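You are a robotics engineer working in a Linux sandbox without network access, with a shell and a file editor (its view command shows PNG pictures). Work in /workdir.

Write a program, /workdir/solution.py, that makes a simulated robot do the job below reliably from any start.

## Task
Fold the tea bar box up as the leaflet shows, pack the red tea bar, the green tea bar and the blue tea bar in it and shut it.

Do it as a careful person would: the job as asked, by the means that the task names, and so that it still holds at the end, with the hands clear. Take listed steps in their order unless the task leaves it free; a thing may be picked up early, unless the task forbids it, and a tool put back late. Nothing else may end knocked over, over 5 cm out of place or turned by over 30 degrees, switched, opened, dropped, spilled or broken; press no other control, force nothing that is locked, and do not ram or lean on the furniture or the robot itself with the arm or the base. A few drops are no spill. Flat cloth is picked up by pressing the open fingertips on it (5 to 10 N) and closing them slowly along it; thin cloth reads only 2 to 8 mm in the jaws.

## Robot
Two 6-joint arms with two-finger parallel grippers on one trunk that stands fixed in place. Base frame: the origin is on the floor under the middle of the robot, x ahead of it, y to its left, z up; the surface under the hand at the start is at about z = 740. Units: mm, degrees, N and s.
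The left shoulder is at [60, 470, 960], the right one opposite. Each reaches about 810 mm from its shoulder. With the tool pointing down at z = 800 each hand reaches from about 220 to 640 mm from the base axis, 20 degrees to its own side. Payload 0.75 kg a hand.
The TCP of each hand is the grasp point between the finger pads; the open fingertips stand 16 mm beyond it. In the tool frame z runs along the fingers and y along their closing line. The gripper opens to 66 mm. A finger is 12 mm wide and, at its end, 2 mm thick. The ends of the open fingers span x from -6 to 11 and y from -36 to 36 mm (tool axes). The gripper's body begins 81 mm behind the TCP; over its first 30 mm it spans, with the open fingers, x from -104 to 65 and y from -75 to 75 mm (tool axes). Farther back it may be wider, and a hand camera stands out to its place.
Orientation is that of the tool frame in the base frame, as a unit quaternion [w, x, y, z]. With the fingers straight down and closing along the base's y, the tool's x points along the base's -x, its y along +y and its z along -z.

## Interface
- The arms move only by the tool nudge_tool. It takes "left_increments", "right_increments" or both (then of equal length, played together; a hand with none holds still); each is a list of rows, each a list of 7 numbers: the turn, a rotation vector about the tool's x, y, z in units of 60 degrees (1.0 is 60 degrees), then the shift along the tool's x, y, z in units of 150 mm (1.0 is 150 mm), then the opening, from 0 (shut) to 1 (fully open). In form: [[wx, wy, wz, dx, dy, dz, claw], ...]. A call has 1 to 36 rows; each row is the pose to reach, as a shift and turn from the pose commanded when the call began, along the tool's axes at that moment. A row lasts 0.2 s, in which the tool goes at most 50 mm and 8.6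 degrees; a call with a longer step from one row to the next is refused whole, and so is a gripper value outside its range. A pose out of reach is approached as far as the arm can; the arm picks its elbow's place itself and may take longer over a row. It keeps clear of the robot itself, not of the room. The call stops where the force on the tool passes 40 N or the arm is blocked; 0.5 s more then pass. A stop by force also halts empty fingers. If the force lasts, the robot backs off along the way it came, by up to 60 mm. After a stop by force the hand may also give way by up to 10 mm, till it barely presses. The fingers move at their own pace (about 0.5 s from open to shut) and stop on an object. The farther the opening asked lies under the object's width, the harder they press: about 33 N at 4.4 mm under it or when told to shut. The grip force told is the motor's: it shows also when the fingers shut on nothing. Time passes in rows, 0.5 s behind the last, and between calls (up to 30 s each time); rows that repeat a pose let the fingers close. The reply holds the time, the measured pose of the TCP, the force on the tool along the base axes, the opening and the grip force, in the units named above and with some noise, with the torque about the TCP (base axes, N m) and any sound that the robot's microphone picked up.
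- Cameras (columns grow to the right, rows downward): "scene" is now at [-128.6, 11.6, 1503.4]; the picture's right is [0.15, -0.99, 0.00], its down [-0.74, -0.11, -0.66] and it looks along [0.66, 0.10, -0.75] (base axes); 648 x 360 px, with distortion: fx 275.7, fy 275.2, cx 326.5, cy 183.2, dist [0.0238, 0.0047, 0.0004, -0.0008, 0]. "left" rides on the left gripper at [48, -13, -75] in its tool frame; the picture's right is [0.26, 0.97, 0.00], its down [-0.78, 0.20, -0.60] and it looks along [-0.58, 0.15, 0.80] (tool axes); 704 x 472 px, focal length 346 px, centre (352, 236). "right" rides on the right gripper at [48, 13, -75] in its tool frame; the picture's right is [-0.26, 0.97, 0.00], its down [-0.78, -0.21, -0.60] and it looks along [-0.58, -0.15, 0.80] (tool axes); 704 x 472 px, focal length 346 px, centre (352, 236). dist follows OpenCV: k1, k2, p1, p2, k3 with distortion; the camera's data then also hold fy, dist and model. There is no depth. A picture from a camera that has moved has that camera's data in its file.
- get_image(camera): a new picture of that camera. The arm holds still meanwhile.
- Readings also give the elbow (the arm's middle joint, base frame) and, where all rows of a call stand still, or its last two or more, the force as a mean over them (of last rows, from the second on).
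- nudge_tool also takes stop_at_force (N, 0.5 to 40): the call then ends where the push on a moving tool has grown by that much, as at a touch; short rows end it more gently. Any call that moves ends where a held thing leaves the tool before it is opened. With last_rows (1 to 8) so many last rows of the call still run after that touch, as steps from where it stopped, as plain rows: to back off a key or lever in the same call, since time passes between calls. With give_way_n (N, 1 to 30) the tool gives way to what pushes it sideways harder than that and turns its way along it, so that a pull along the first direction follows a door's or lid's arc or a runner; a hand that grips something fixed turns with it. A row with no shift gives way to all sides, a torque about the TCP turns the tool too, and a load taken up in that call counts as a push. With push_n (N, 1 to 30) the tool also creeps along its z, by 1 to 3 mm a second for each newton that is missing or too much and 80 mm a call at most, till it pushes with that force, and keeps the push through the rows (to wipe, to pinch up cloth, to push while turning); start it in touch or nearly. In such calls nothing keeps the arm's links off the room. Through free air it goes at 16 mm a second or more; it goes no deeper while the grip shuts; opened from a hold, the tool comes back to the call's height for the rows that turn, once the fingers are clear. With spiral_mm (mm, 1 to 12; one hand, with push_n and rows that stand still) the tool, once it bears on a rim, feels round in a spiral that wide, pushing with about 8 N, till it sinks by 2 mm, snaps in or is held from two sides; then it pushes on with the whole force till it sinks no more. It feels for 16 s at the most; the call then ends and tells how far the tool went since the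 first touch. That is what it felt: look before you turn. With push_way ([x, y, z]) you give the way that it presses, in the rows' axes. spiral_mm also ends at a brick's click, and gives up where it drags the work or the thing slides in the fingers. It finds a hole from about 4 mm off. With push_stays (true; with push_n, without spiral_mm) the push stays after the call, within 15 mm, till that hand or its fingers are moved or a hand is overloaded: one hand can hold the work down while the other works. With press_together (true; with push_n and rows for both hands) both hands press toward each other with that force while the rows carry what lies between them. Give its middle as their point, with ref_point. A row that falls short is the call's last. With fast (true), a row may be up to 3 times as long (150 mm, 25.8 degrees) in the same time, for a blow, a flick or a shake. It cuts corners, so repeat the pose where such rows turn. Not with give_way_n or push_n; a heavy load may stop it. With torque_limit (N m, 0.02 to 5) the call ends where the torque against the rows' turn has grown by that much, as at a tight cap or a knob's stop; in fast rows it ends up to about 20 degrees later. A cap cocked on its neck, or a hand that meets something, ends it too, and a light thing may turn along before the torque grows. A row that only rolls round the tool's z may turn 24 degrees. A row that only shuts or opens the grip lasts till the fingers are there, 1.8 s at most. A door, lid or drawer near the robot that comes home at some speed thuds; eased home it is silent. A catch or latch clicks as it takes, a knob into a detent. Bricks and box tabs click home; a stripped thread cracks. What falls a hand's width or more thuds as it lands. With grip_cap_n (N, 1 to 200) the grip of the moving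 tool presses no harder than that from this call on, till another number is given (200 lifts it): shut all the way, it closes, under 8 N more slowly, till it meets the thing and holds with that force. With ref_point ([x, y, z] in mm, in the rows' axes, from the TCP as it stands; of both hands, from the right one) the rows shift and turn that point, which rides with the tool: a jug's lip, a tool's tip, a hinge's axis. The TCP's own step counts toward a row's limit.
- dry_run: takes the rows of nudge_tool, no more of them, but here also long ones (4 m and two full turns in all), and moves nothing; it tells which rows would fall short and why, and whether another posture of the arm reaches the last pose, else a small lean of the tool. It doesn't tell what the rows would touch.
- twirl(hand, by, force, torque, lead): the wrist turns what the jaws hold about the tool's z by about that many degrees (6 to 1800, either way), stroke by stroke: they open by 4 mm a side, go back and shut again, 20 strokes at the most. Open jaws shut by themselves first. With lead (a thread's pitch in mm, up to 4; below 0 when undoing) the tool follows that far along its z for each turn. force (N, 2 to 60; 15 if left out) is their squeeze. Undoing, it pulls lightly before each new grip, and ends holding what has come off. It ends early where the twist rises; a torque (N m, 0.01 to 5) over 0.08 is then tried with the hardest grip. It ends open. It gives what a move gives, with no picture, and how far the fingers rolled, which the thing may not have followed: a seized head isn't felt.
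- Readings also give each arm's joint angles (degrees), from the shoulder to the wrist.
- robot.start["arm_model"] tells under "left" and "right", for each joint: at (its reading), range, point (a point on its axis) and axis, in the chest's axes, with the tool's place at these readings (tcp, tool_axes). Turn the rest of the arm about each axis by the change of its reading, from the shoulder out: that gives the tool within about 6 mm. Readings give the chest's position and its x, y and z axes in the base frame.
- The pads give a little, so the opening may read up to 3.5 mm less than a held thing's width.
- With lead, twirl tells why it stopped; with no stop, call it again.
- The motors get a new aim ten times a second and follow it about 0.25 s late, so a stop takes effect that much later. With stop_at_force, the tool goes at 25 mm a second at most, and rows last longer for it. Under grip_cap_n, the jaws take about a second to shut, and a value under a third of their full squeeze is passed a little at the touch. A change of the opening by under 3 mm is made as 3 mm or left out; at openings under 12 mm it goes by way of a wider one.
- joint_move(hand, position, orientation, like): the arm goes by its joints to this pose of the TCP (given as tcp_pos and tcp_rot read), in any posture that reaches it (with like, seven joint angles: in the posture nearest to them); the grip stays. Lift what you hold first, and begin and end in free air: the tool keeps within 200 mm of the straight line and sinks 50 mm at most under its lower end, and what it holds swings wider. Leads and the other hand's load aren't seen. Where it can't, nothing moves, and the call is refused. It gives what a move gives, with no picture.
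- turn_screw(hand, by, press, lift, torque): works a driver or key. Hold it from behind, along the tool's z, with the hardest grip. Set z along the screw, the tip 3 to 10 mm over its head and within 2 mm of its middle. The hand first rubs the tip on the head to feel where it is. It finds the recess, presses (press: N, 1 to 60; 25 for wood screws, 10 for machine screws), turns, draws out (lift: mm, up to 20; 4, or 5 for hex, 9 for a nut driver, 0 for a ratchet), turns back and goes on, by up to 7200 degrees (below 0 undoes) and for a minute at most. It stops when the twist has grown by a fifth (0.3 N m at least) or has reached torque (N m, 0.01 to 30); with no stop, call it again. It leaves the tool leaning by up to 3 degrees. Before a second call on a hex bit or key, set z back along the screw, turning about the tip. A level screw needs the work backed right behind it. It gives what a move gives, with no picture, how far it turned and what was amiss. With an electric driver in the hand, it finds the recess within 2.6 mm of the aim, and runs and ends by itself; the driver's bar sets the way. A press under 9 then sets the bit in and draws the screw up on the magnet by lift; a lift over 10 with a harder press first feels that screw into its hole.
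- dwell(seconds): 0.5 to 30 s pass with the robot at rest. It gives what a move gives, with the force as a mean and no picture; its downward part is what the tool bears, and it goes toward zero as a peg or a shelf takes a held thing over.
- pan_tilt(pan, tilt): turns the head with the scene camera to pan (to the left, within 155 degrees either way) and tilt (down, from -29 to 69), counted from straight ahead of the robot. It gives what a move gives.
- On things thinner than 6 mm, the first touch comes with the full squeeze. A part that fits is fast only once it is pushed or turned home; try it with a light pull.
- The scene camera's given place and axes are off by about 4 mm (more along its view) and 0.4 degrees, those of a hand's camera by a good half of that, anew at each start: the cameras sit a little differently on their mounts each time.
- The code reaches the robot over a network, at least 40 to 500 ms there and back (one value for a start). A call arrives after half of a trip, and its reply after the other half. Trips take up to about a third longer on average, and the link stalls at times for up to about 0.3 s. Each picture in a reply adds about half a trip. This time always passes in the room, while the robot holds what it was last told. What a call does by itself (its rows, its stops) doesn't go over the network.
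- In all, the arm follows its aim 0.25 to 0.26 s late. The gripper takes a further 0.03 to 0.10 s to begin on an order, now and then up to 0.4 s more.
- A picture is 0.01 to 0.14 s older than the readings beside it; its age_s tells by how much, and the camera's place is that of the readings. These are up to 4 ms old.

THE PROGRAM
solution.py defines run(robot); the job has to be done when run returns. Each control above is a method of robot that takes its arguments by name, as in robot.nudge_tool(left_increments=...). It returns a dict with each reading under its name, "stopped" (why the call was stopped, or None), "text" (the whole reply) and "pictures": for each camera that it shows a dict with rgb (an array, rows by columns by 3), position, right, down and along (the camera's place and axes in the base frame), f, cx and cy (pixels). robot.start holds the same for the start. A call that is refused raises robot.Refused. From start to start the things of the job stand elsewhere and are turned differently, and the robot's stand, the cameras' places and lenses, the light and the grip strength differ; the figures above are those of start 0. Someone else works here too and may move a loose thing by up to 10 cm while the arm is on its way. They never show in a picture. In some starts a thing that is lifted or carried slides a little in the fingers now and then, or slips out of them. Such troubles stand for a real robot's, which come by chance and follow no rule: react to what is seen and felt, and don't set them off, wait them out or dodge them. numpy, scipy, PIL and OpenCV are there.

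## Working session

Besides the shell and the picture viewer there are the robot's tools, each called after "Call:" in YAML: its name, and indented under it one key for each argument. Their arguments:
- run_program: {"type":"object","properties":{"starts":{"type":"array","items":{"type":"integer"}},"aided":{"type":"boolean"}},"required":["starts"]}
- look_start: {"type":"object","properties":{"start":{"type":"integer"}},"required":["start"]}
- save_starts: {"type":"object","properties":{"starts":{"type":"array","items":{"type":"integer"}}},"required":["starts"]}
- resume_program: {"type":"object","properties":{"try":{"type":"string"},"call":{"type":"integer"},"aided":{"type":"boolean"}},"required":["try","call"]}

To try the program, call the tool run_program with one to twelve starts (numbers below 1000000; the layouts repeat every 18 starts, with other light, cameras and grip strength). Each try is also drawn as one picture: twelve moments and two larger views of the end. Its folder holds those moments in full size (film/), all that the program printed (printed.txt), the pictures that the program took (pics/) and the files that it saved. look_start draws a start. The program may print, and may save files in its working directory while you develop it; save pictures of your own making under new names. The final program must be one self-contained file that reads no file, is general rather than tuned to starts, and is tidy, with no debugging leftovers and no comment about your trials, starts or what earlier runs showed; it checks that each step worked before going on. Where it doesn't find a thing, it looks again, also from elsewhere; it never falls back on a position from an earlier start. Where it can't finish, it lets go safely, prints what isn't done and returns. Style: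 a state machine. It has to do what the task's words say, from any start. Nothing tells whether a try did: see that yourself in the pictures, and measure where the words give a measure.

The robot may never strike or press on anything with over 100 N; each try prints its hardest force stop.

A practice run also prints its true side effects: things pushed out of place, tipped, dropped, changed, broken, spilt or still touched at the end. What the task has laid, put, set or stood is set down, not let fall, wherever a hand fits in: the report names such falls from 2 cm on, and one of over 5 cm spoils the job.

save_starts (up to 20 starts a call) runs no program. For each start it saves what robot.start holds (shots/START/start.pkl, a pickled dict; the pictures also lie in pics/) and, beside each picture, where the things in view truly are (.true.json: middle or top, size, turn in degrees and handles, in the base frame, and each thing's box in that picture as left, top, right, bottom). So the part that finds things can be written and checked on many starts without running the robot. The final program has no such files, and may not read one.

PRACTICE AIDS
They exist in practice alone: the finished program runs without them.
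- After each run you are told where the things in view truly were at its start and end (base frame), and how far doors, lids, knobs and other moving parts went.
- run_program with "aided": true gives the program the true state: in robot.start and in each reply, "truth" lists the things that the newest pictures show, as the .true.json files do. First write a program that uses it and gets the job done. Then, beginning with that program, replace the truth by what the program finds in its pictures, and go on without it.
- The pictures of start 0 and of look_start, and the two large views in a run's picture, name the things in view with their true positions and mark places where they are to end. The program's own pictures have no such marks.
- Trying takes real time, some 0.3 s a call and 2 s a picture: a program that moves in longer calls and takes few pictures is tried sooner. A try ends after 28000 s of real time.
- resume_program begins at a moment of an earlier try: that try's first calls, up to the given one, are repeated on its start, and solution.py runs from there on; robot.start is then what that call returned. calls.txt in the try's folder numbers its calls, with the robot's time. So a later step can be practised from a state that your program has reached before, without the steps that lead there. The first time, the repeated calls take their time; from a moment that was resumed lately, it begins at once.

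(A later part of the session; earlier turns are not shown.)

View /tmp/m.png

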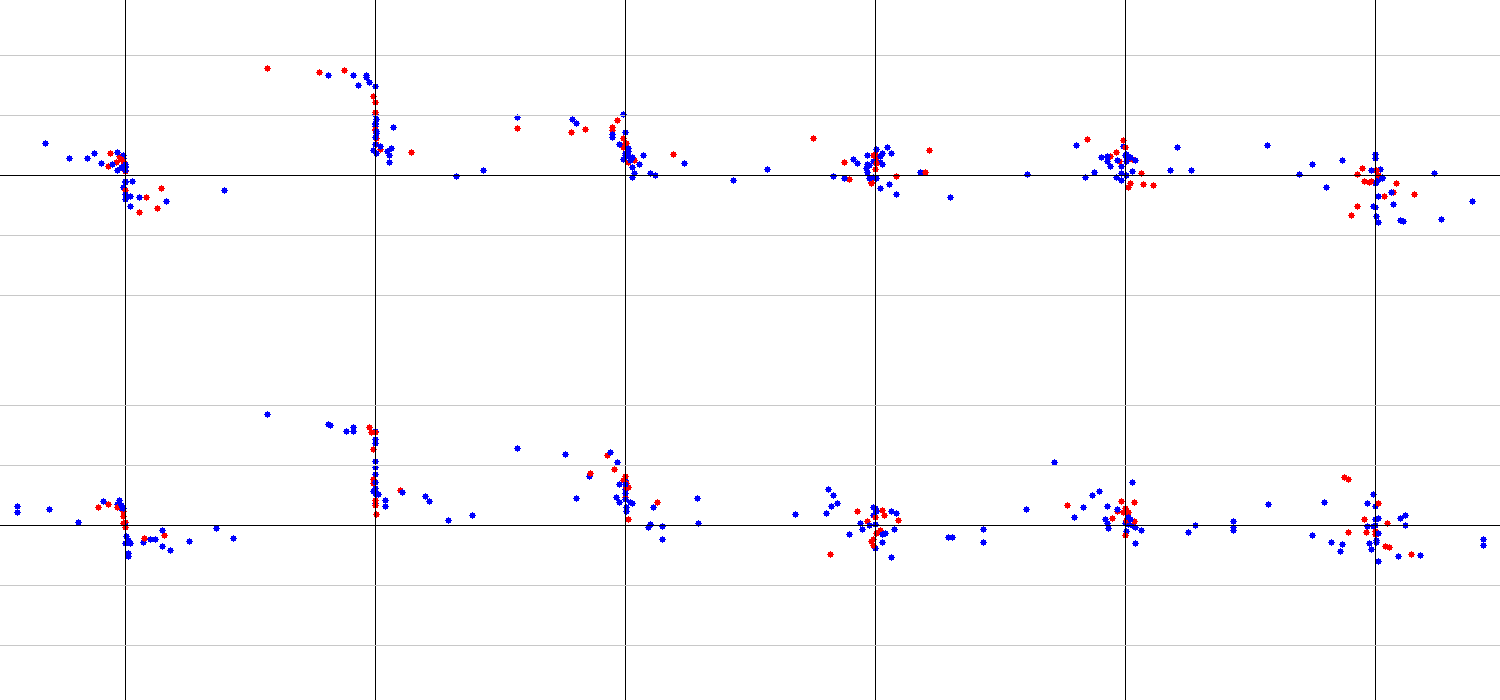

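```bash
cd /workdir; cat > dev/motion.py <<'EOF'
import cv2
import numpy as np
from scipy.ndimage import gaussian_filter1d, map_coordinates
from scipy.optimize import least_squares
from scipy.spatial.transform import Rotation

HANDS = ("left", "right")
TABLE_Z = 740.0
X, Y, Z = np.eye(3)
DOWN = np.diag([-1.0, 1.0, -1.0])
FULL_OPENING = 66.0
TIP = 16.0


class Trouble(Exception):
    """A step did not go as it should."""


# ------------------------------------------------------------------ poses

def vec(*v):
    return np.array(v, float)


def unit(v):
    v = np.asarray(v, float)
    return v / np.linalg.norm(v)


def sin(degrees):
    return np.sin(np.radians(degrees))


def cos(degrees):
    return np.cos(np.radians(degrees))


def turn(v):
    """Rotation matrix of a rotation vector given in degrees."""
    x, y, z = v
    a = (x * x + y * y + z * z) ** 0.5
    if a < 1e-10:
        return np.eye(3)
    k = np.array([[0, -z, y], [z, 0, -x], [-y, x, 0]]) / a
    return np.eye(3) + sin(a) * k + (1 - cos(a)) * k @ k


def turn_of(R):
    """Rotation vector, in degrees, of a rotation matrix."""
    return np.degrees(cv2.Rodrigues(np.ascontiguousarray(R))[0].ravel()) if np.trace(R) < 2.99 \
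        else np.degrees([R[2, 1] - R[1, 2], R[0, 2] - R[2, 0], R[1, 0] - R[0, 1]]) / 2


class Pose:
    """A rigid placement."""

    def __init__(self, p=(0, 0, 0), R=None):
        self.p = np.array(p, float)
        self.R = np.eye(3) if R is None else R

    def __matmul__(self, other):
        if isinstance(other, Pose):
            return Pose(self.p + self.R @ other.p, self.R @ other.R)
        return np.asarray(other, float) @ self.R.T + self.p

    def inverse(self):
        return Pose(-self.R.T @ self.p, self.R.T)

    def shifted(self, d):
        return Pose(self.p + d, self.R)


def tool_axes(along, closing):
    """Tool orientation with the fingers along one direction and the closing line nearest to another."""
    z = unit(along)
    y = unit(closing - z * np.dot(closing, z))
    return np.array([np.cross(y, z), y, z]).T


# ------------------------------------------------------------------ arms

class Arm:
    """Kinematics of one arm, with its calibration and its joints' sag and friction."""

    JOINTS = [0, 1, 3, 4, 5, 6]

    def __init__(self, start, hand):
        self.hand = hand
        self.side = s = 1 if hand == "left" else -1
        self.range = np.array(start["arm_model"][hand]["range"])[self.JOINTS]
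        self.points = np.array([[60, 470 * s, 912], [60, 470 * s, 960], [119.55, 470 * s, 1260],
                                [119.55, 470 * s, 1460], [119.55, 470 * s, 1560], [119.55, 470 * s, 1664.7]])
        self.axes = np.array([-s * Z, Y, Y, -s * Z, Y, -s * Z])
        self.tcp = vec(119.55, 470 * s, 1759.75)
        self.offset = np.zeros(6)
        self.mount = Pose()
        self.lag = np.zeros((2, 6))
        self.way = np.zeros(6)
        self.opening = FULL_OPENING
        self.take_reading(start)
        self.aim = self.q.copy()
        self.command = self.forward(self.q)

    def forward(self, q, jacobian=False):
        R, t = np.eye(3), np.zeros(3)
        points, axes = np.empty((6, 3)), np.empty((6, 3))
        for i in range(6):
            points[i], axes[i] = R @ self.points[i] + t, R @ self.axes[i]
            R = R @ turn(self.axes[i] * q[i])
            t = points[i] - R @ self.points[i]
        pose = Pose(R @ self.tcp + t, R)
        if jacobian:
            return pose, np.r_[np.radians(np.cross(axes, pose.p - points).T), axes.T]
        return pose

    def inverse(self, pose, q):
        """Joint angles near q for a pose, and by how much they miss it."""
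        q = np.array(q, float)
        weight = vec(1, 1, 1, 3, 3, 3)
        for _ in range(40):
            now, J = self.forward(q, True)
            miss = weight * np.r_[pose.p - now.p, turn_of(pose.R @ now.R.T)]
            if np.linalg.norm(miss) < 0.03:
                break
            J = J * weight[:, None]
            step = J.T @ np.linalg.solve(J @ J.T + 0.01 * np.eye(6), miss)
            q = np.clip(q + step * min(1, 20 / abs(step).max()), self.range[:, 0], self.range[:, 1])
        return q, np.linalg.norm(miss)

    def take_reading(self, reply):
        w, x, y, z = reply[self.hand + "_tcp_rot"]
        read = Pose(reply[self.hand + "_tcp_pos"], Rotation.from_quat([x, y, z, w]).as_matrix())
        q = np.array(reply[self.hand + "_joint angles"])[self.JOINTS]
        now, J = self.forward(q, True)
        self.q = q + J[:3].T @ np.linalg.solve(J[:3] @ J[:3].T + 4 * np.eye(3), read.p - now.p)
        self.read = read
        self.force = np.array(reply[self.hand + "_force"])
        self.width = reply[self.hand + "_grip_width"]

    @property
    def pose(self):
        """Where the tool truly is."""
        return self.forward(self.q + self.offset)

    @property
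    def target(self):
        """Where the tool is meant to be."""
        return self.forward(self.aim + self.offset)

    def expected_lag(self, q, way):
        """By how much the joints come to rest off their command after moving the given ways."""
        reach = np.hypot(*(self.forward(q).p - self.points[0])[:2]) / 550
        sag = vec(0, 1.22 * reach, 0.55, 0.05, 0.15, 0)
        band = vec(0.28, 0.76 * reach ** 0.5, 0.45, 0.15, 0.15, 0.25)
        return sag - band * way + self.lag[0] * (1 - way) / 2 + self.lag[1] * (1 + way) / 2

    def learn_lag(self, before):
        """Corrects the expected lag by what was left over after a move through free air."""
        rest = self.q - self.aim
        for j in range(6):
            if (self.q[j] - before[j]) * self.way[j] > 0.1 and abs(rest[j]) < 1.5:
                self.lag[int(self.way[j] > 0), j] += (0.5 if j < 3 else 0.3) * rest[j]

    def commands(self, poses):
        """For each true pose: the joint angles, the ways they move, and the pose to command."""
        q, way, steps = self.aim, self.way.copy(), []
        for pose in poses:
            new, miss = self.inverse(pose, q + self.offset)
            if miss > 1:
                raise Trouble(f"the {self.hand} hand can't reach {np.round(pose.p)}")
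            new -= self.offset
            way = np.where(abs(new - q) > 0.01, np.sign(new - q), way)
            q = new
            steps.append((q, way, self.forward(q - self.expected_lag(q, way))))
        return steps


def between(a, b, pivot, mm, degrees):
    """Poses from a to b (without a), with the tool point `pivot` going in a straight line."""
    pa, pb, w = a @ pivot, b @ pivot, turn_of(b.R @ a.R.T)
    n = int(max(1, np.ceil(max(np.linalg.norm(pb - pa), np.linalg.norm(b.p - a.p)) / mm),
                np.ceil(np.linalg.norm(w) / degrees)))
    poses = []
    for t in np.arange(1, n + 1) / n:
        R = turn(w * t) @ a.R
        poses.append(Pose(pa + (pb - pa) * t - R @ pivot, R))
    return poses


class Mover:
    """Plays paths of true tool poses on the robot."""

    def __init__(self, robot):
        self.robot = robot
        self.reply = robot.start
        self.arms = {hand: Arm(robot.start, hand) for hand in HANDS}

    def note(self, reply):
        self.reply = reply
        for arm in self.arms.values():
            arm.take_reading(reply)

    def jump(self, hand, pose, like=None):
        """Goes to a pose by the joints, which also makes the commanded pose known."""
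        arm = self.arms[hand]
        q, miss = arm.inverse(pose, arm.q + arm.offset if like is None else like)
        if miss > 1:
            raise Trouble(f"the {hand} hand can't reach {np.round(pose.p)}")
        q -= arm.offset
        way = np.where(abs(q - arm.q) > 0.3, np.sign(q - arm.q), 0)
        command = arm.forward(q - arm.expected_lag(q, way))
        x, y, z, w = Rotation.from_matrix(command.R).as_quat()
        self.note(self.robot.joint_move(hand=hand, position=command.p.tolist(), orientation=[w, x, y, z],
                                        like=np.insert(q, 2, 0).tolist()))
        arm.aim, arm.way, arm.command = q, way, command

    def play(self, paths, openings=None, free=False, **options):
        """Plays one pose a row for each hand in paths; returns why it stopped, or None."""
        openings = openings or {}
        steps = {}
        for hand, poses in paths.items():
            arm = self.arms[hand]
            path = arm.commands(poses)
            first_way = path[0][1]
            slack = (arm.aim, first_way, arm.forward(arm.aim - arm.expected_lag(arm.aim, first_way)))
            steps[hand] = [slack] + path
        count = max(map(len, steps.values()))
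        before = {hand: self.arms[hand].q for hand in paths}
        for hand in paths:
            steps[hand] += steps[hand][-1:] * (count - len(steps[hand]))
            self.arms[hand].opening = openings.get(hand, self.arms[hand].opening)
        for first in range(0, count, 36):
            rows = {}
            for hand in paths:
                arm = self.arms[hand]
                back = arm.command.inverse()
                moves = [back @ command for _, _, command in steps[hand][first:first + 36]]
                rows[hand + "_increments"] = [
                    [*(turn_of(m.R) / 60).tolist(), *(m.p / 150).tolist(), arm.opening / FULL_OPENING] for m in moves]
            self.note(self.robot.nudge_tool(**rows, **options))
            for hand in paths:
                arm = self.arms[hand]
                arm.aim, arm.way, arm.command = steps[hand][first:first + 36][-1]
                if self.reply["stopped"]:
                    arm.aim, arm.way, arm.command = arm.q.copy(), np.zeros(6), arm.read
            if self.reply["stopped"]:
                return self.reply["stopped"]
        if free:
            for hand in paths:
                self.arms[hand].learn_lag(before[hand])
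        return None

    def line(self, hand, *poses, mm=30, degrees=7, pivot=TIP * Z):
        """The rows that take a hand through the poses."""
        rows, now = [], self.arms[hand].target
        for pose in poses:
            rows += between(now, pose, pivot, mm, degrees)
            now = pose
        return rows

    def go(self, hand, *poses, mm=30, degrees=7, opening=None, free=False, **options):
        openings = None if opening is None else {hand: opening}
        return self.play({hand: self.line(hand, *poses, mm=mm, degrees=degrees)}, openings, free, **options)
EOF
cat > dev/exp.py <<'EOF'
import pickle, json
np.set_printoptions(precision=1, suppress=True, linewidth=200)
LOG=open('log.txt','w')
def log(*a): print(*a,file=LOG,flush=True)
SH={'left side':'LS','right side':'RS','left front ear':'LFE','right front ear':'RFE','left back ear':'LBE','right back ear':'RBE','front wall':'FW','wall top':'WT','inner wall':'IW','back wall':'BW','lid':'LID','left lid wing':'LW','right lid wing':'RW','lid flap':'FL'}
def truth(r): return {t['name'].replace('tea bar box ',''):t for t in r.get('truth',[])}
def true_box(r):
    T=truth(r); b=T['tea bar box']; c=np.array(b['centre'],float); a=b['yaw']
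    K={'left side':(-86.5,0),'right side':(86.5,0),'front wall':(0,-71.6),'back wall':(0,71.6)}
    if all(abs(T[k]['now'])<.5 for k in('front wall','wall top','back wall','lid') if k in T): K.update({'wall top':(0,-116.6),'inner wall':(0,-123.4),'lid':(0,116.6),'lid flap':(0,249.2),'left lid wing':(-82,183.2),'right lid wing':(82,183.2)})
    A=np.array([(0,0)]+[K[k] for k in K if k in T],float); B=np.array([c[:2]]+[T[k]['pivot'][:2] for k in K if k in T])
    f=lambda x:np.r_[((A@turn(Z*x[2])[:2,:2].T+x[:2])-B).ravel(),x[2]-a]
    x=least_squares(f,[c[0],c[1],a]).x
    return Pose([x[0],x[1],740],turn(Z*x[2]))
def report(m,box,tag,hands=HANDS,pic=None):
    r=m.reply
    if pic:
        for c in pic.split(): r=m.robot.get_image(camera=c)
    T=truth(r); s=' '.join(f"{SH[k]}={T[k]['now']:.0f}" for k in SH if k in T and abs(T[k]['now'])>=.5)
    b=T.get('tea bar box'); inv=box.inverse()
    if b: s+=f" | box {inv@np.array(b['centre'])} yaw {b['yaw']-turn_of(box.R)[2]:.0f} tilt {b['tilt']}"
    for h in hands:
        a=m.arms[h]; s+=f" | {h[0]} tip {inv@(a.pose@(TIP*Z))} e {inv.R@(a.pose@(TIP*Z)-a.target@(TIP*Z))} F {inv.R@a.force} w {a.width}"
    extra=[l for l in m.reply['text'].split('\n') if any(k in l for k in('sound','short','hear','click','slip','left the'))]
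    log(f"{m.reply['time']:.0f} {tag}: {s}",m.reply['stopped'] or '',*extra)
OFF={0:([0.74,-0.02,0.13,-2.49,0.42,0.26],[1.41,0.54,-0.29,-3.03,-1.11,-1.43]),4:([0.52,0.13,-0.17,-0.58,-0.8,1.92],[0.76,0.18,-0.43,-0.29,-1.33,4.02])}
def setup(robot,n=0):
    m=Mover(robot)
    for h,o in zip(HANDS,OFF[n]): m.arms[h].offset=np.array(o)
    return m,true_box(robot.start)
def at(box,P,R,f=TIP*Z): return box@Pose(np.array(P,float)-R@f,R)
EOF
cat > dev/e1.py <<'EOF'
def run(robot):
    m,box=setup(robot)
    L,Rr=m.arms['left'],m.arms['right']
    Rh=tool_axes([.25,.5,-.8],vec(-1,.5,0))
    RL=tool_axes([sin(20),-.15,-cos(20)],X)
    m.jump('right',at(box,[10,-45,90],Rh)); m.jump('left',at(box,[-140,10,90],RL))
    m.play({'right':m.line('right',at(box,[10,-45,15],Rh),mm=15),'left':m.line('left',at(box,[-140,10,15],RL),mm=15)},{'left':0,'right':0},free=True)
    report(m,box,'above',pic='scene')
    for z in (8,4,1,-2,-5):
        m.go('right',at(box,[10,-45,z],Rh),mm=2); report(m,box,f'hold {z}',['right'])
    f=vec(0,2,16)
    def P(a,r,t=0): return [-86.5-r*cos(a)+t*sin(a),10,1.5+r*sin(a)+t*cos(a)]
    for z in (8,4,2,1,0):
        m.go('left',at(box,[-137,10,z],RL,f),mm=2); report(m,box,f'down {z}',['left'])
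        if L.force[2]>3.5: break
    for x in (-133,-131,-129,-127):
        m.go('left',at(box,[x,10,z],RL,f),mm=1); report(m,box,f'in {x}',['left'])
    for a in (5,10,20,30,45,60):
        m.go('left',at(box,P(a,41),RL,f),mm=2); report(m,box,f'arc {a}',['left'],pic='scene' if a in(20,60) else None)
    m.go('left',at(box,P(60,60),RL,f),mm=4); report(m,box,f'off',['left'],pic='scene left')
    m.note(robot.dwell(seconds=5)); report(m,box,f'wait',['left'],pic='scene')
EOF
cat dev/motion.py dev/exp.py dev/e1.py > solution.py
```

```text
(no output)
```

Call:
run_program:
  starts: [0]
  aided: true

```text
start 0: the program ran to its end; ended at 41 s after 27 calls; force stops 0; side effects: none; picture: runs/006_start0/film.png
truly, at the start (base frame, mm): tea bar box middle [400.0, 58.0, 741.0], turned -9.0 degrees; tea bar middle [568.0, -317.0, 749.0], turned 29.0 degrees; tea bar box inside top [400.0, 60.0, 743.0], turned -9.0 degrees; tea bar middle [413.0, -242.0, 749.0], turned 169.0 degrees; tea bar middle [632.0, -202.0, 749.0], turned -165.0 degrees; tea bar box inner wall middle [378.0, -86.0, 741.0], turned to 0.0 degrees (shut 90.0, open 0.0); tea bar box wall top middle [382.0, -61.0, 741.0], turned to -0.0 degrees (shut 90.0, open 0.0); tea bar box left side middle [292.0, 74.0, 741.0], turned to 0.0 degrees (shut 90.0, open 0.0); tea bar box front wall middle [386.0, -35.0, 741.0], turned to -0.0 degrees (shut 90.0, open 0.0); tea bar box right front ear middle [493.0, -54.0, 741.0], turned to -0.0 degrees (shut 90.0, open 0.0); tea bar box left back ear middle [306.0, 167.0, 741.0], turned to 0.0 degrees (shut 90.0, open 0.0); tea bar box left front ear middle [278.0, -21.0, 741.0], turned to -0.0 degrees (shut 90.0, open 0.0); tea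 bar box back wall middle [414.0, 151.0, 741.0], turned to -0.0 degrees (shut 90.0, open 0.0); tea bar box left lid wing middle [330.0, 257.0, 741.0], turned to 0.0 degrees (shut 90.0, open 0.0); tea bar box lid middle [428.0, 239.0, 741.0], turned to -0.0 degrees (shut 90.0, open 0.0); tea bar box right side middle [508.0, 42.0, 741.0], turned to 0.0 degrees (shut 90.0, open 0.0)
truly, at the end (base frame, mm): tea bar box middle [400.0, 58.0, 741.0], turned -9.0 degrees; tea bar middle [568.0, -317.0, 749.0], turned 29.0 degrees; tea bar box inside top [400.0, 60.0, 743.0], turned -9.0 degrees; tea bar middle [413.0, -242.0, 749.0], turned 169.0 degrees; tea bar middle [632.0, -202.0, 749.0], turned -165.0 degrees; tea bar box front wall middle [386.0, -35.0, 741.0], turned to -0.0 degrees (shut 90.0, open 0.0); tea bar box wall top middle [382.0, -61.0, 741.0], turned to -0.0 degrees (shut 90.0, open 0.0); tea bar box left side middle [292.0, 74.0, 741.0], turned to 0.0 degrees (shut 90.0, open 0.0); tea bar box inner wall middle [378.0, -86.0, 741.0], turned to 0.0 degrees (shut 90.0, open 0.0); tea bar box right front ear middle [493.0, -54.0, 741.0], turned to -0.0 degrees (shut 90.0, open 0.0); tea bar box left front ear middle [278.0, -21.0, 741.0], turned to -0.0 degrees (shut 90.0, open 0.0); tea bar box right side middle [508.0, 42.0, 741.0], turned to 0.0 degrees (shut 90.0, open 0.0); tea bar box left back ear middle [306.0, 167.0, 741.0], turned to 0.0 degrees (shut 90.0, open 0.0); tea bar box back wall middle [414.0, 151.0, 741.0], turned to -0.0 degrees (shut 90.0, open 0.0); tea bar box right back ear middle [522.0, 134.0, 741.0], turned to 0.0 degrees (shut 90.0, open 0.0); tea bar box left lid wing middle [330.0, 257.0, 741.0], turned to 0.0 degrees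 (shut 90.0, open 0.0)
truly, parts that move: tea bar box inner wall turns from 90 (shut) to 0 (open) degrees: 0 at the start, 0 to 0 on the way, 0 at the end; tea bar box wall top turns from 90 (shut) to 0 (open) degrees: -0 at the start, -0 to -0 on the way, -0 at the end; tea bar box left side turns from 90 (shut) to 0 (open) degrees: 0 at the start, 0 to 0 on the way, 0 at the end; tea bar box front wall turns from 90 (shut) to 0 (open) degrees: -0 at the start, -0 to -0 on the way, -0 at the end; tea bar box right front ear turns from 90 (shut) to 0 (open) degrees: -0 at the start, -0 to -0 on the way, -0 at the end; tea bar box left back ear turns from 90 (shut) to 0 (open) degrees: 0 at the start, 0 to 0 on the way, 0 at the end; tea bar box left front ear turns from 90 (shut) to 0 (open) degrees: -0 at the start, -0 to -0 on the way, -0 at the end; tea bar box back wall turns from 90 (shut) to 0 (open) degrees: -0 at the start, -0 to -0 on the way, -0 at the end
```

```bash
cd /workdir; cat $(ls -d runs/* | tail -1)/log.txt
```

```text
6 above:  | box [-0.1 -0.1  1. ] yaw -0 tilt 0 | l tip [-140.3    8.2   38. ] e [-0.3 -1.8 23. ] F [-0.5 -0.3  0.6] w 0.0 | r tip [  8.2 -44.4  42. ] e [-1.8  0.6 27. ] F [0.1 0.8 1.4] w 0.0  left hand out of reach, approached as far as the arm can: row 5 (row 5: the arm would meet the robot's body; short by 7.0 mm and 0.0 degrees)
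8 hold 8:  | box [-0.1 -0.1  1. ] yaw -0 tilt 0 | r tip [  7.4 -45.9  31. ] e [-2.6 -0.9 23. ] F [ 0.3 -0.8  1.3] w 0.0 
10 hold 4:  | box [-0.1 -0.1  1. ] yaw -0 tilt 0 | r tip [  7.5 -44.5  30. ] e [-2.5  0.5 26. ] F [0.9 0.  1.4] w 0.0 
11 hold 1:  | box [-0.1 -0.1  1. ] yaw -0 tilt 0 | r tip [  7.  -45.3  24.4] e [-3.  -0.3 23.4] F [ 0.3 -0.3  1. ] w 0.0 
12 hold -2:  | box [-0.1 -0.1  1. ] yaw -0 tilt 0 | r tip [  6.5 -46.3  19.8] e [-3.5 -1.3 21.8] F [-1.1 -1.4  1.2] w 0.0 
13 hold -5:  | box [-0.1 -0.1  1. ] yaw -0 tilt 0 | r tip [  6.  -46.9  15.1] e [-4.  -1.9 20.1] F [-0.8 -2.   1.1] w 0.0 
15 down 8:  | box [-0.1 -0.1  1. ] yaw -0 tilt 0 | l tip [-138.8    7.3   36.5] e [ 0.1 -2.5 29.2] F [-4.4  4.2  9.1] w 0.0  left hand out of reach, approached as far as the arm can: row 5 (row 5: the arm would meet the robot's body; short by 4.0 mm and 0.0 degrees)
17 in -133:  | box [-0.1 -0.1  1. ] yaw -0 tilt 0 | l tip [-137.5    5.6   36.4] e [-2.6 -4.3 29.1] F [-6.   5.8 10.5] w 0.0 
18 in -131:  | box [-0.1 -0.1  1. ] yaw -0 tilt 0 | l tip [-137.1    5.2   36.4] e [-4.2 -4.7 29. ] F [-5.8  4.8 10.5] w 0.0 
20 in -129:  | box [-0.1 -0.1  1. ] yaw -0 tilt 0 | l tip [-130.1    9.1   33.6] e [ 0.8 -0.8 26.3] F [-1.8  1.8  0. ] w 0.0 
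22 in -127:  | box [-0.1 -0.1  1. ] yaw -0 tilt 0 | l tip [-129.     7.    33.8] e [-0.1 -2.9 26.5] F [-1.2  1.   0.2] w 0.0 
23 arc 5:  | box [-0.1 -0.1  1. ] yaw -0 tilt 0 | l tip [-128.4    6.9   31.3] e [ 0.8 -3.  26.9] F [-0.9  0.4  0.1] w 0.0 
24 arc 10:  | box [-0.1 -0.1  1. ] yaw -0 tilt 0 | l tip [-127.7    8.    35.5] e [ 1.1 -1.9 27.5] F [-0.5 -0.3 -1.3] w 0.0 
26 arc 20:  | box [-0.1 -0.1  1. ] yaw -0 tilt 0 | l tip [-125.5    8.3   41.8] e [ 1.4 -1.6 27. ] F [-0.1  0.7 -1. ] w 0.0 
28 arc 30:  | box [-0.1 -0.1  1. ] yaw -0 tilt 0 | l tip [-122.1    8.9   47.8] e [ 1.8 -1.  26.5] F [-1.4 -0.6 -2.1] w 0.0 
30 arc 45:  | box [-0.1 -0.1  1. ] yaw -0 tilt 0 | l tip [-116.6    8.2   57.5] e [ 0.8 -1.7 27.7] F [-0.5  0.6 -2. ] w 0.0 
32 arc 60:  | box [-0.1 -0.1  1. ] yaw -0 tilt 0 | l tip [-106.7    8.3   63.8] e [ 2.2 -1.6 27.5] F [-1.2  0.9 -1.2] w 0.0 
34 off:  | box [-0.1 -0.1  1. ] yaw -0 tilt 0 | l tip [-117.6   10.1   79.2] e [ 0.8  0.2 26.5] F [ 1.1 -1.8 -0.8] w 0.0 
41 wait:  | box [-0.1 -0.1  1. ] yaw -0 tilt 0 | l tip [-118.7   10.5   79.3] e [-0.3  0.6 26.6] F [ 0.5 -1.  -0.9] w 0.0 
```

```bash
cd /workdir; cat > /tmp/a.py <<'EOF'
import cv2,numpy as np,pickle
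def rect(d,z,s=.36):
    y,x=np.meshgrid(np.arange(650,-550,-1/s),np.arange(950,100,-1/s))
    P=np.stack([x,y,x*0+z],-1)-d['position']
    Q=np.stack([P@d['right'],P@d['down'],P@d['along']],-1).reshape(-1,3)
    K=np.array([[d['f'],0,d['cx']-.5],[0,d.get('fy',d['f']),d['cy']-.5],[0,0,1]])
    uv=cv2.projectPoints(Q,np.zeros(3),np.zeros(3),K,np.array(d.get('dist',[0.]*5)))[0].reshape(x.shape+(2,)).astype('f4')
    o=cv2.remap(d['rgb'][...,::-1].copy(),uv,None,cv2.INTER_LINEAR)
    for g in range(200,950,100): cv2.line(o,(0,int((950-g)*s)),(1000,int((950-g)*s)),(255,255,0) if g!=400 else (0,0,255),1)
    for g in range(-400,650,200): cv2.line(o,(int((650-g)*s),0),(int((650-g)*s),1000),(255,255,0) if g else (0,0,255),1)
    return o
ims=[]
for i in range(18):
    s=pickle.load(open(f'shots/{i}/start.pkl','rb')); d=s['pictures']['scene']; o=rect(d,741); cv2.putText(o,str(i),(5,20),0,.7,(0,255,255),2); ims.append(o); print(i,d['position'],end='; ')
ims+=[ims[0]*0]*2
cv2.imwrite('/tmp/m.png',np.vstack([np.hstack(ims[i:i+4]) for i in range(0,20,4)]))
EOF
python3 /tmp/a.py
```

```text
0 [-128.6   11.6 1503.4]; 1 [-1.4170e+02 -4.0000e-01  1.4866e+03]; 2 [-129.5  -27.1 1508. ]; 3 [-141.6  -18.2 1489.2]; 4 [-129.9    9.1 1500.9]; 5 [-140.1  -14.8 1488.2]; 6 [-141.6    5.2 1486.8]; 7 [-128.3   -8.  1503.2]; 8 [-137.8   13.2 1491.8]; 9 [-133.6   -7.9 1495.8]; 10 [-138.5  -27.2 1495.8]; 11 [-128.3  -17.4 1505.5]; 12 [-137.8  -14.2 1492.1]; 13 [-141.5  -18.5 1489.3]; 14 [-136.2   14.3 1493.8]; 15 [-136.4  -13.2 1493.4]; 16 [-132.6   10.5 1497.4]; 17 [-127.8   -3.6 1503.3]; 
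```

View /tmp/m.png

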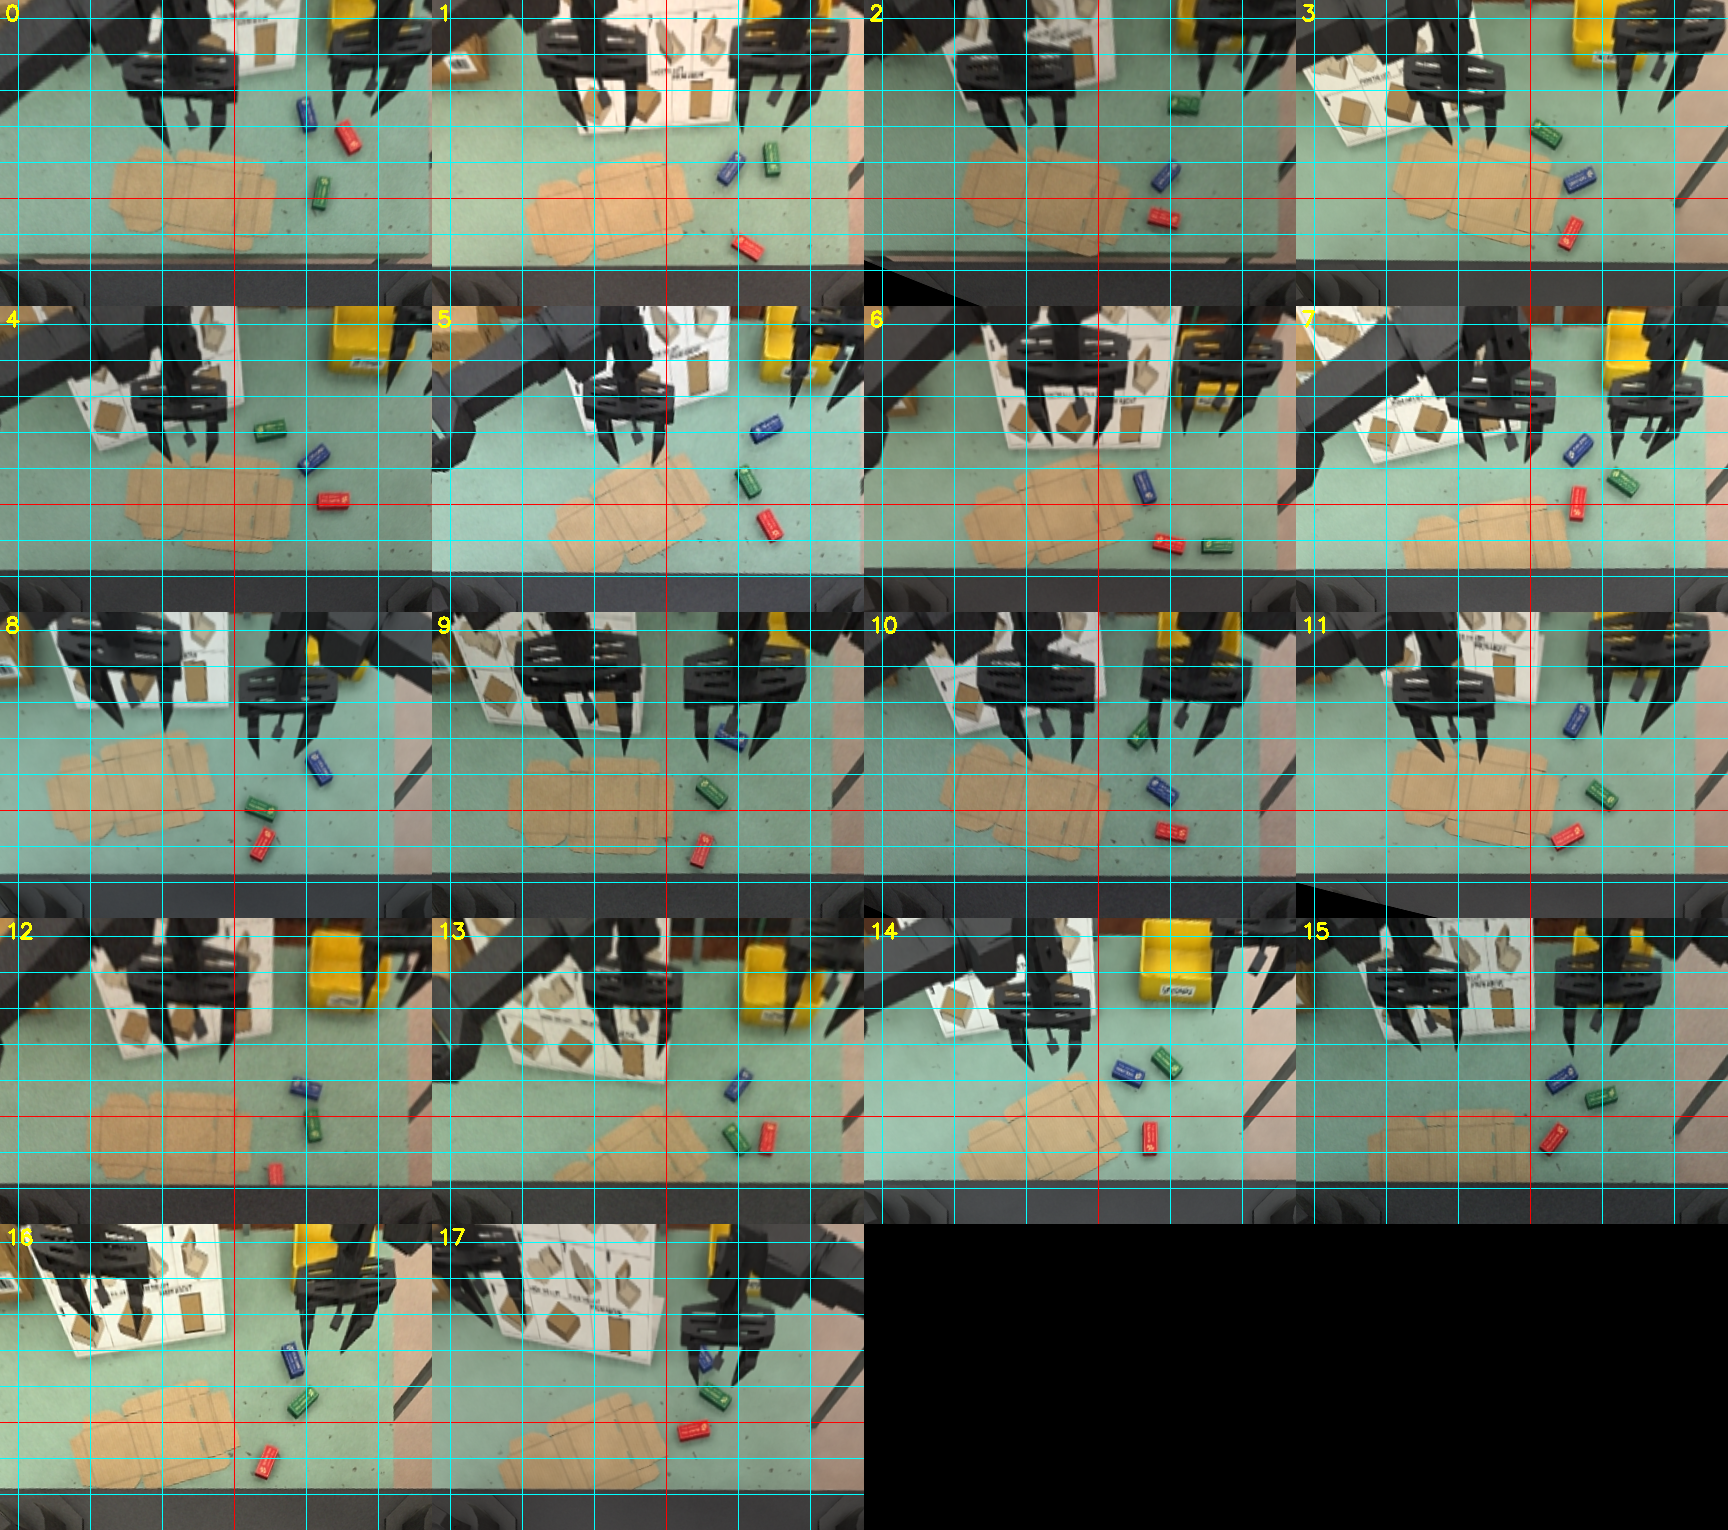

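```bash
cd /workdir; python3 - <<'EOF'
import re
s=open('dev/motion.py').read()
s=s.replace('''            for hand in paths:
                arm = self.arms[hand]
                arm.aim, arm.way, arm.command = steps[hand][first:first + 36][-1]
                if self.reply["stopped"]:
                    arm.aim, arm.way, arm.command = arm.q.copy(), np.zeros(6), arm.read
            if self.reply["stopped"]:
                return self.reply["stopped"]
''','''            stop = self.reply["stopped"] or ("out of reach" in self.reply["text"] and "out of reach") or None
            for hand in paths:
                arm = self.arms[hand]
                arm.aim, arm.way, arm.command = steps[hand][first:first + 36][-1]
                if stop:
                    arm.aim, arm.way, arm.command = arm.q.copy(), np.zeros(6), arm.read
            if stop:
                return stop
''')
open('dev/motion.py','w').write(s)
EOF
cat > dev/e1.py <<'EOF'
def dry(m,poses):
    rows={}
    for h,p in poses.items():
        a=m.arms[h]; d=a.command.inverse()@p; rows[h+'_increments']=[[*(turn_of(d.R)/60).tolist(),*(d.p/150).tolist(),a.opening/66]]
    return m.robot.dry_run(**rows)['text']
def run(robot):
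    m,box=setup(robot)
    L,Rr=m.arms['left'],m.arms['right']
    for yaw in (0,-90,90,-45):
        R=turn(Z*yaw)@DOWN
        for z in (756,790,830,870):
            if z==756: m.jump('left',Pose([350,230,900],R))
            m.go('left',Pose([350,230,max(z,790)],R))
            log(yaw,z,dry(m,{'left':Pose([120,230,z],R)}))
        m.go('left',Pose([350,230,900],R))
    Rh=tool_axes([.25,.5,-.8],vec(-1,.5,0))
    RL=tool_axes([sin(3),-.15,-cos(3)],X)
    m.jump('right',at(box,[10,-45,90],Rh)); m.jump('left',at(box,[-140,10,90],RL))
    m.play({'right':m.line('right',at(box,[10,-45,15],Rh),mm=15),'left':m.line('left',at(box,[-140,10,15],RL),mm=15)},{'left':0,'right':0},free=True)
    report(m,box,'above',pic='scene')
    for z in (8,4,1,-2,-5):
        m.go('right',at(box,[10,-45,z],Rh),mm=2); report(m,box,f'hold {z}',['right'])
    f=vec(0,2,16)
    def P(a,r,t=0): return [-86.5-r*cos(a)+t*sin(a),10,1.5+r*sin(a)+t*cos(a)]
    for z in (8,4,2,1,0,-1):
        m.go('left',at(box,[-137,10,z],RL,f),mm=2); report(m,box,f'down {z}',['left'])
        if L.force[2]>3.5: break
    for x in (-133,-131,-129,-127):
        m.go('left',at(box,[x,10,z],RL,f),mm=1); report(m,box,f'in {x}',['left'])
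    for a in (5,10,20,30,45,60):
        m.go('left',at(box,P(a,41),RL,f),mm=2); report(m,box,f'arc {a}',['left'],pic='scene' if a in(20,60) else None)
    m.go('left',at(box,P(60,60),RL,f),mm=4); report(m,box,f'off',['left'],pic='scene left')
    m.note(robot.dwell(seconds=5)); report(m,box,f'wait',['left'],pic='scene')
EOF
cat dev/motion.py dev/exp.py dev/e1.py > solution.py
```

```text
(no output)
```

Call:
run_program:
  starts: [0]
  aided: true

```text
start 0: the program crashed; ended at 19 s after 20 calls; force stops 0; side effects: none; picture: runs/007_start0/film.png
truly, at the start (base frame, mm): tea bar box middle [400.0, 58.0, 741.0], turned -9.0 degrees; tea bar middle [568.0, -317.0, 749.0], turned 29.0 degrees; tea bar box inside top [400.0, 60.0, 743.0], turned -9.0 degrees; tea bar middle [413.0, -242.0, 749.0], turned 169.0 degrees; tea bar middle [632.0, -202.0, 749.0], turned -165.0 degrees; tea bar box inner wall middle [378.0, -86.0, 741.0], turned to 0.0 degrees (shut 90.0, open 0.0); tea bar box wall top middle [382.0, -61.0, 741.0], turned to -0.0 degrees (shut 90.0, open 0.0); tea bar box left side middle [292.0, 74.0, 741.0], turned to 0.0 degrees (shut 90.0, open 0.0); tea bar box front wall middle [386.0, -35.0, 741.0], turned to -0.0 degrees (shut 90.0, open 0.0); tea bar box right front ear middle [493.0, -54.0, 741.0], turned to -0.0 degrees (shut 90.0, open 0.0); tea bar box left back ear middle [306.0, 167.0, 741.0], turned to 0.0 degrees (shut 90.0, open 0.0); tea bar box left front ear middle [278.0, -21.0, 741.0], turned to -0.0 degrees (shut 90.0, open 0.0); tea bar box back wall middle [414.0, 151.0, 741.0], turned to -0.0 degrees (shut 90.0, open 0.0); tea bar box left lid wing middle [330.0, 257.0, 741.0], turned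 to 0.0 degrees (shut 90.0, open 0.0); tea bar box lid middle [428.0, 239.0, 741.0], turned to -0.0 degrees (shut 90.0, open 0.0); tea bar box right side middle [508.0, 42.0, 741.0], turned to 0.0 degrees (shut 90.0, open 0.0)
truly, at the end (base frame, mm): tea bar box middle [400.0, 58.0, 741.0], turned -9.0 degrees; tea bar middle [568.0, -317.0, 749.0], turned 29.0 degrees; tea bar box inside top [400.0, 60.0, 743.0], turned -9.0 degrees; tea bar middle [413.0, -242.0, 749.0], turned 169.0 degrees; tea bar middle [632.0, -202.0, 749.0], turned -165.0 degrees; tea bar box left lid wing middle [330.0, 257.0, 741.0], turned to 0.0 degrees (shut 90.0, open 0.0); tea bar box lid middle [428.0, 239.0, 741.0], turned to -0.0 degrees (shut 90.0, open 0.0); tea bar box left back ear middle [306.0, 167.0, 741.0], turned to 0.0 degrees (shut 90.0, open 0.0); tea bar box back wall middle [414.0, 151.0, 741.0], turned to -0.0 degrees (shut 90.0, open 0.0); tea bar box lid flap middle [440.0, 323.0, 741.0], turned to 0.0 degrees (shut 90.0, open 0.0); tea bar box left side middle [292.0, 74.0, 741.0], turned to 0.0 degrees (shut 90.0, open 0.0); tea bar box right lid wing middle [526.0, 227.0, 741.0], turned to 0.0 degrees (shut 90.0, open 0.0); tea bar box right back ear middle [522.0, 134.0, 741.0], turned to 0.0 degrees (shut 90.0, open 0.0); tea bar box right side middle [508.0, 42.0, 741.0], turned to 0.0 degrees (shut 90.0, open 0.0); tea bar box inner wall middle [378.0, -86.0, 741.0], turned to 0.0 degrees (shut 90.0, open 0.0); tea bar box left front ear middle [278.0, -21.0, 741.0], turned to -0.0 degrees (shut 90.0, open 0.0)
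truly, parts that move: tea bar box inner wall turns from 90 (shut) to 0 (open) degrees: 0 at the start, 0 to 0 on the way, 0 at the end; tea bar box wall top turns from 90 (shut) to 0 (open) degrees: -0 at the start, -0 to -0 on the way, -0 at the end; tea bar box left side turns from 90 (shut) to 0 (open) degrees: 0 at the start, 0 to 0 on the way, 0 at the end; tea bar box front wall turns from 90 (shut) to 0 (open) degrees: -0 at the start, -0 to -0 on the way, -0 at the end; tea bar box right front ear turns from 90 (shut) to 0 (open) degrees: -0 at the start, -0 to -0 on the way, -0 at the end; tea bar box left back ear turns from 90 (shut) to 0 (open) degrees: 0 at the start, 0 to 0 on the way, 0 at the end; tea bar box left front ear turns from 90 (shut) to 0 (open) degrees: -0 at the start, -0 to -0 on the way, -0 at the end; tea bar box back wall turns from 90 (shut) to 0 (open) degrees: -0 at the start, -0 to -0 on the way, -0 at the end
Traceback (most recent call last):
  File "solution.py", line 307, in run
    if z==756: m.jump('left',Pose([350,230,900],R))
               ~~~~~~^^^^^^^^^^^^^^^^^^^^^^^^^^^^^^
  File "solution.py", line 208, in jump
    raise Trouble(f"the {hand} hand can't reach {np.round(pose.p)}")
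<run_path>.Trouble: the left hand can't reach [350. 230. 900.]
```

```bash
cd /workdir; cat $(ls -d runs/* | tail -1)/log.txt | sed 's/left hand would fall short: row 1//'
```

```text
0 756  (row 1: the arm would meet the robot's body; short by 88.0 mm and 2.0 degrees; no clear posture reaches the last pose from here)
0 790  (row 1: the arm would meet the robot's body; short by 86.0 mm and 2.0 degrees; no clear posture reaches the last pose from here)
0 830  (row 1: the arm would meet the robot's body; short by 71.0 mm and 1.0 degrees; no clear posture reaches the last pose from here)
0 870 every row is in reach
-90 756  (row 1: the arm would meet the robot's body; short by 120.0 mm and 1.0 degrees; no clear posture reaches the last pose from here)
-90 790  (row 1: the arm would meet the robot's body; short by 117.0 mm and 1.0 degrees; no clear posture reaches the last pose from here)
-90 830  (row 1: the arm would meet the robot's body; short by 100.0 mm and 2.0 degrees; no clear posture reaches the last pose from here)
-90 870 every row is in reach
```

```bash
cd /workdir; python3 - <<'EOF'
s=open('dev/motion.py').read()
a=s.index('    def inverse(self, pose, q):'); b=s.index('    def take_reading')
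s=s[:a]+'''    def inverse(self, pose, near):
        """The joint angles for a pose that lie nearest to the given ones, or None if it is out of reach."""
        s, upper, fore, crook = self.side, np.hypot(59.55, 300), 300.0, np.degrees(np.arctan2(59.55, 300))
        x, y, z = pose.p - 199.75 * pose.R[:, 2] - self.points[1]
        bend = (x * x + y * y + z * z - upper ** 2 - fore ** 2) / (2 * upper * fore)
        if abs(bend) > 0.997:
            return None
        bend = np.degrees(np.arccos(bend))
        waist = np.degrees(np.arctan2(y, x))
        lean = np.degrees(np.arctan2(np.hypot(x, y), z) - np.arctan2(fore * sin(bend), upper + fore * cos(bend)))
        M = (turn(Z * waist) @ turn(Y * (lean + bend))).T @ pose.R
        best = None
        for flip in (1, -1):
            wrist = np.degrees([-s * np.arctan2(flip * M[1, 2], flip * M[0, 2]), flip * np.arccos(np.clip(M[2, 2], -1, 1)),
                                -s * np.arctan2(flip * M[2, 1], -flip * M[2, 0])])
            q = np.r_[-s * waist, lean - crook, bend + crook, wrist]
            if (q > self.range[:, 0] + 3).all() and (q < self.range[:, 1] - 3).all():
                if best is None or abs(q - near).sum() < abs(best - near).sum():
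                    best = q
        return best

'''+s[b:]
s=s.replace('''            new, miss = self.inverse(pose, q + self.offset)
            if miss > 1:
''','''            new = self.inverse(pose, q + self.offset)
            if new is None or abs(new - self.offset - q).max() > 60:
''')
s=s.replace('''        q, miss = arm.inverse(pose, arm.q + arm.offset if like is None else like)
        if miss > 1:
''','''        q = arm.inverse(pose, vec(45, 40, 60, 0, 70, 0) if like is None else like)
        if q is None:
''')
open('dev/motion.py','w').write(s)
s=open('dev/e1.py').read()
a=s.index('    for yaw in'); b=s.index('    Rh=')
open('dev/e1.py','w').write(s[:a]+s[b:])
EOF
cat > /tmp/a.py <<'EOF'
import sys,pickle; sys.path.insert(0,'/workdir/dev')
from motion import *
s=pickle.load(open('/workdir/shots/0/start.pkl','rb'))
for h in HANDS:
    a=Arm(s,h); rng=np.random.default_rng(0)
    print(max(abs(a.inverse(a.forward(q),q)-q).max() for q in rng.uniform([0,0,20,-170,-100,-170],[80,60,120,170,120,170],(200,6))))
EOF
python3 /tmp/a.py; cat dev/motion.py dev/exp.py dev/e1.py > solution.py
```

```text
4.348521542851813e-12
4.348521542851813e-12
```

Call:
run_program:
  starts: [0]
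  aided: true

```text
start 0: the program ran to its end; ended at 47 s after 31 calls; force stops 0; side effects: gs flat box is still touched; picture: runs/008_start0/film.png
truly, at the start (base frame, mm): tea bar box middle [400.0, 58.0, 741.0], turned -9.0 degrees; tea bar middle [568.0, -317.0, 749.0], turned 29.0 degrees; tea bar box inside top [400.0, 60.0, 743.0], turned -9.0 degrees; tea bar middle [413.0, -242.0, 749.0], turned 169.0 degrees; tea bar middle [632.0, -202.0, 749.0], turned -165.0 degrees; tea bar box inner wall middle [378.0, -86.0, 741.0], turned to 0.0 degrees (shut 90.0, open 0.0); tea bar box wall top middle [382.0, -61.0, 741.0], turned to -0.0 degrees (shut 90.0, open 0.0); tea bar box left side middle [292.0, 74.0, 741.0], turned to 0.0 degrees (shut 90.0, open 0.0); tea bar box front wall middle [386.0, -35.0, 741.0], turned to -0.0 degrees (shut 90.0, open 0.0); tea bar box right front ear middle [493.0, -54.0, 741.0], turned to -0.0 degrees (shut 90.0, open 0.0); tea bar box left back ear middle [306.0, 167.0, 741.0], turned to 0.0 degrees (shut 90.0, open 0.0); tea bar box left front ear middle [278.0, -21.0, 741.0], turned to -0.0 degrees (shut 90.0, open 0.0); tea bar box back wall middle [414.0, 151.0, 741.0], turned to -0.0 degrees (shut 90.0, open 0.0); tea bar box left lid wing middle [330.0, 257.0, 741.0], turned to 0.0 degrees (shut 90.0, open 0.0); tea bar box lid middle [428.0, 239.0, 741.0], turned to -0.0 degrees (shut 90.0, open 0.0); tea bar box right side middle [508.0, 42.0, 741.0], turned to 0.0 degrees (shut 90.0, open 0.0)
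truly, at the end (base frame, mm): tea bar box middle [405.0, 65.0, 741.0], turned -9.0 degrees; tea bar middle [568.0, -317.0, 749.0], turned 29.0 degrees; tea bar box inside top [405.0, 67.0, 743.0], turned -9.0 degrees; tea bar middle [413.0, -242.0, 749.0], turned 169.0 degrees; tea bar middle [632.0, -202.0, 749.0], turned -165.0 degrees; tea bar box front wall middle [391.0, -28.0, 742.0], turned to 0.0 degrees (shut 90.0, open 0.0); tea bar box left side middle [297.0, 82.0, 742.0], turned to 0.0 degrees (shut 90.0, open 0.0); tea bar box wall top middle [387.0, -53.0, 742.0], turned to -0.0 degrees (shut 90.0, open 0.0); tea bar box inner wall middle [383.0, -79.0, 742.0], turned to -0.0 degrees (shut 90.0, open 0.0); tea bar box left back ear middle [311.0, 174.0, 742.0], turned to 0.0 degrees (shut 90.0, open 0.0); tea bar box right front ear middle [498.0, -47.0, 742.0], turned to 0.0 degrees (shut 90.0, open 0.0); tea bar box right side middle [513.0, 49.0, 742.0], turned to 0.0 degrees (shut 90.0, open 0.0); tea bar box left front ear middle [283.0, -14.0, 742.0], turned to 0.0 degrees (shut 90.0, open 0.0); tea bar box back wall middle [419.0, 159.0, 741.0], turned to 0.0 degrees (shut 90.0, open 0.0); tea bar box right back ear middle [527.0, 141.0, 742.0], turned to 0.0 degrees (shut 90.0, open 0.0); tea bar box left lid wing middle [335.0, 264.0, 742.0], turned to 0.0 degrees (shut 90.0, open 0.0)
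truly, parts that move: tea bar box inner wall turns from 90 (shut) to 0 (open) degrees: 0 at the start, 0 to 0 on the way, -0 at the end; tea bar box wall top turns from 90 (shut) to 0 (open) degrees: -0 at the start, -0 to -0 on the way, -0 at the end; tea bar box left side turns from 90 (shut) to 0 (open) degrees: 0 at the start, 0 to 0 on the way, 0 at the end; tea bar box front wall turns from 90 (shut) to 0 (open) degrees: -0 at the start, -0 to -0 on the way, 0 at the end; tea bar box right front ear turns from 90 (shut) to 0 (open) degrees: -0 at the start, -0 to -0 on the way, 0 at the end; tea bar box left back ear turns from 90 (shut) to 0 (open) degrees: 0 at the start, 0 to 0 on the way, 0 at the end; tea bar box left front ear turns from 90 (shut) to 0 (open) degrees: -0 at the start, -0 to -0 on the way, 0 at the end; tea bar box back wall turns from 90 (shut) to 0 (open) degrees: -0 at the start, -0 to -0 on the way, 0 at the end
```

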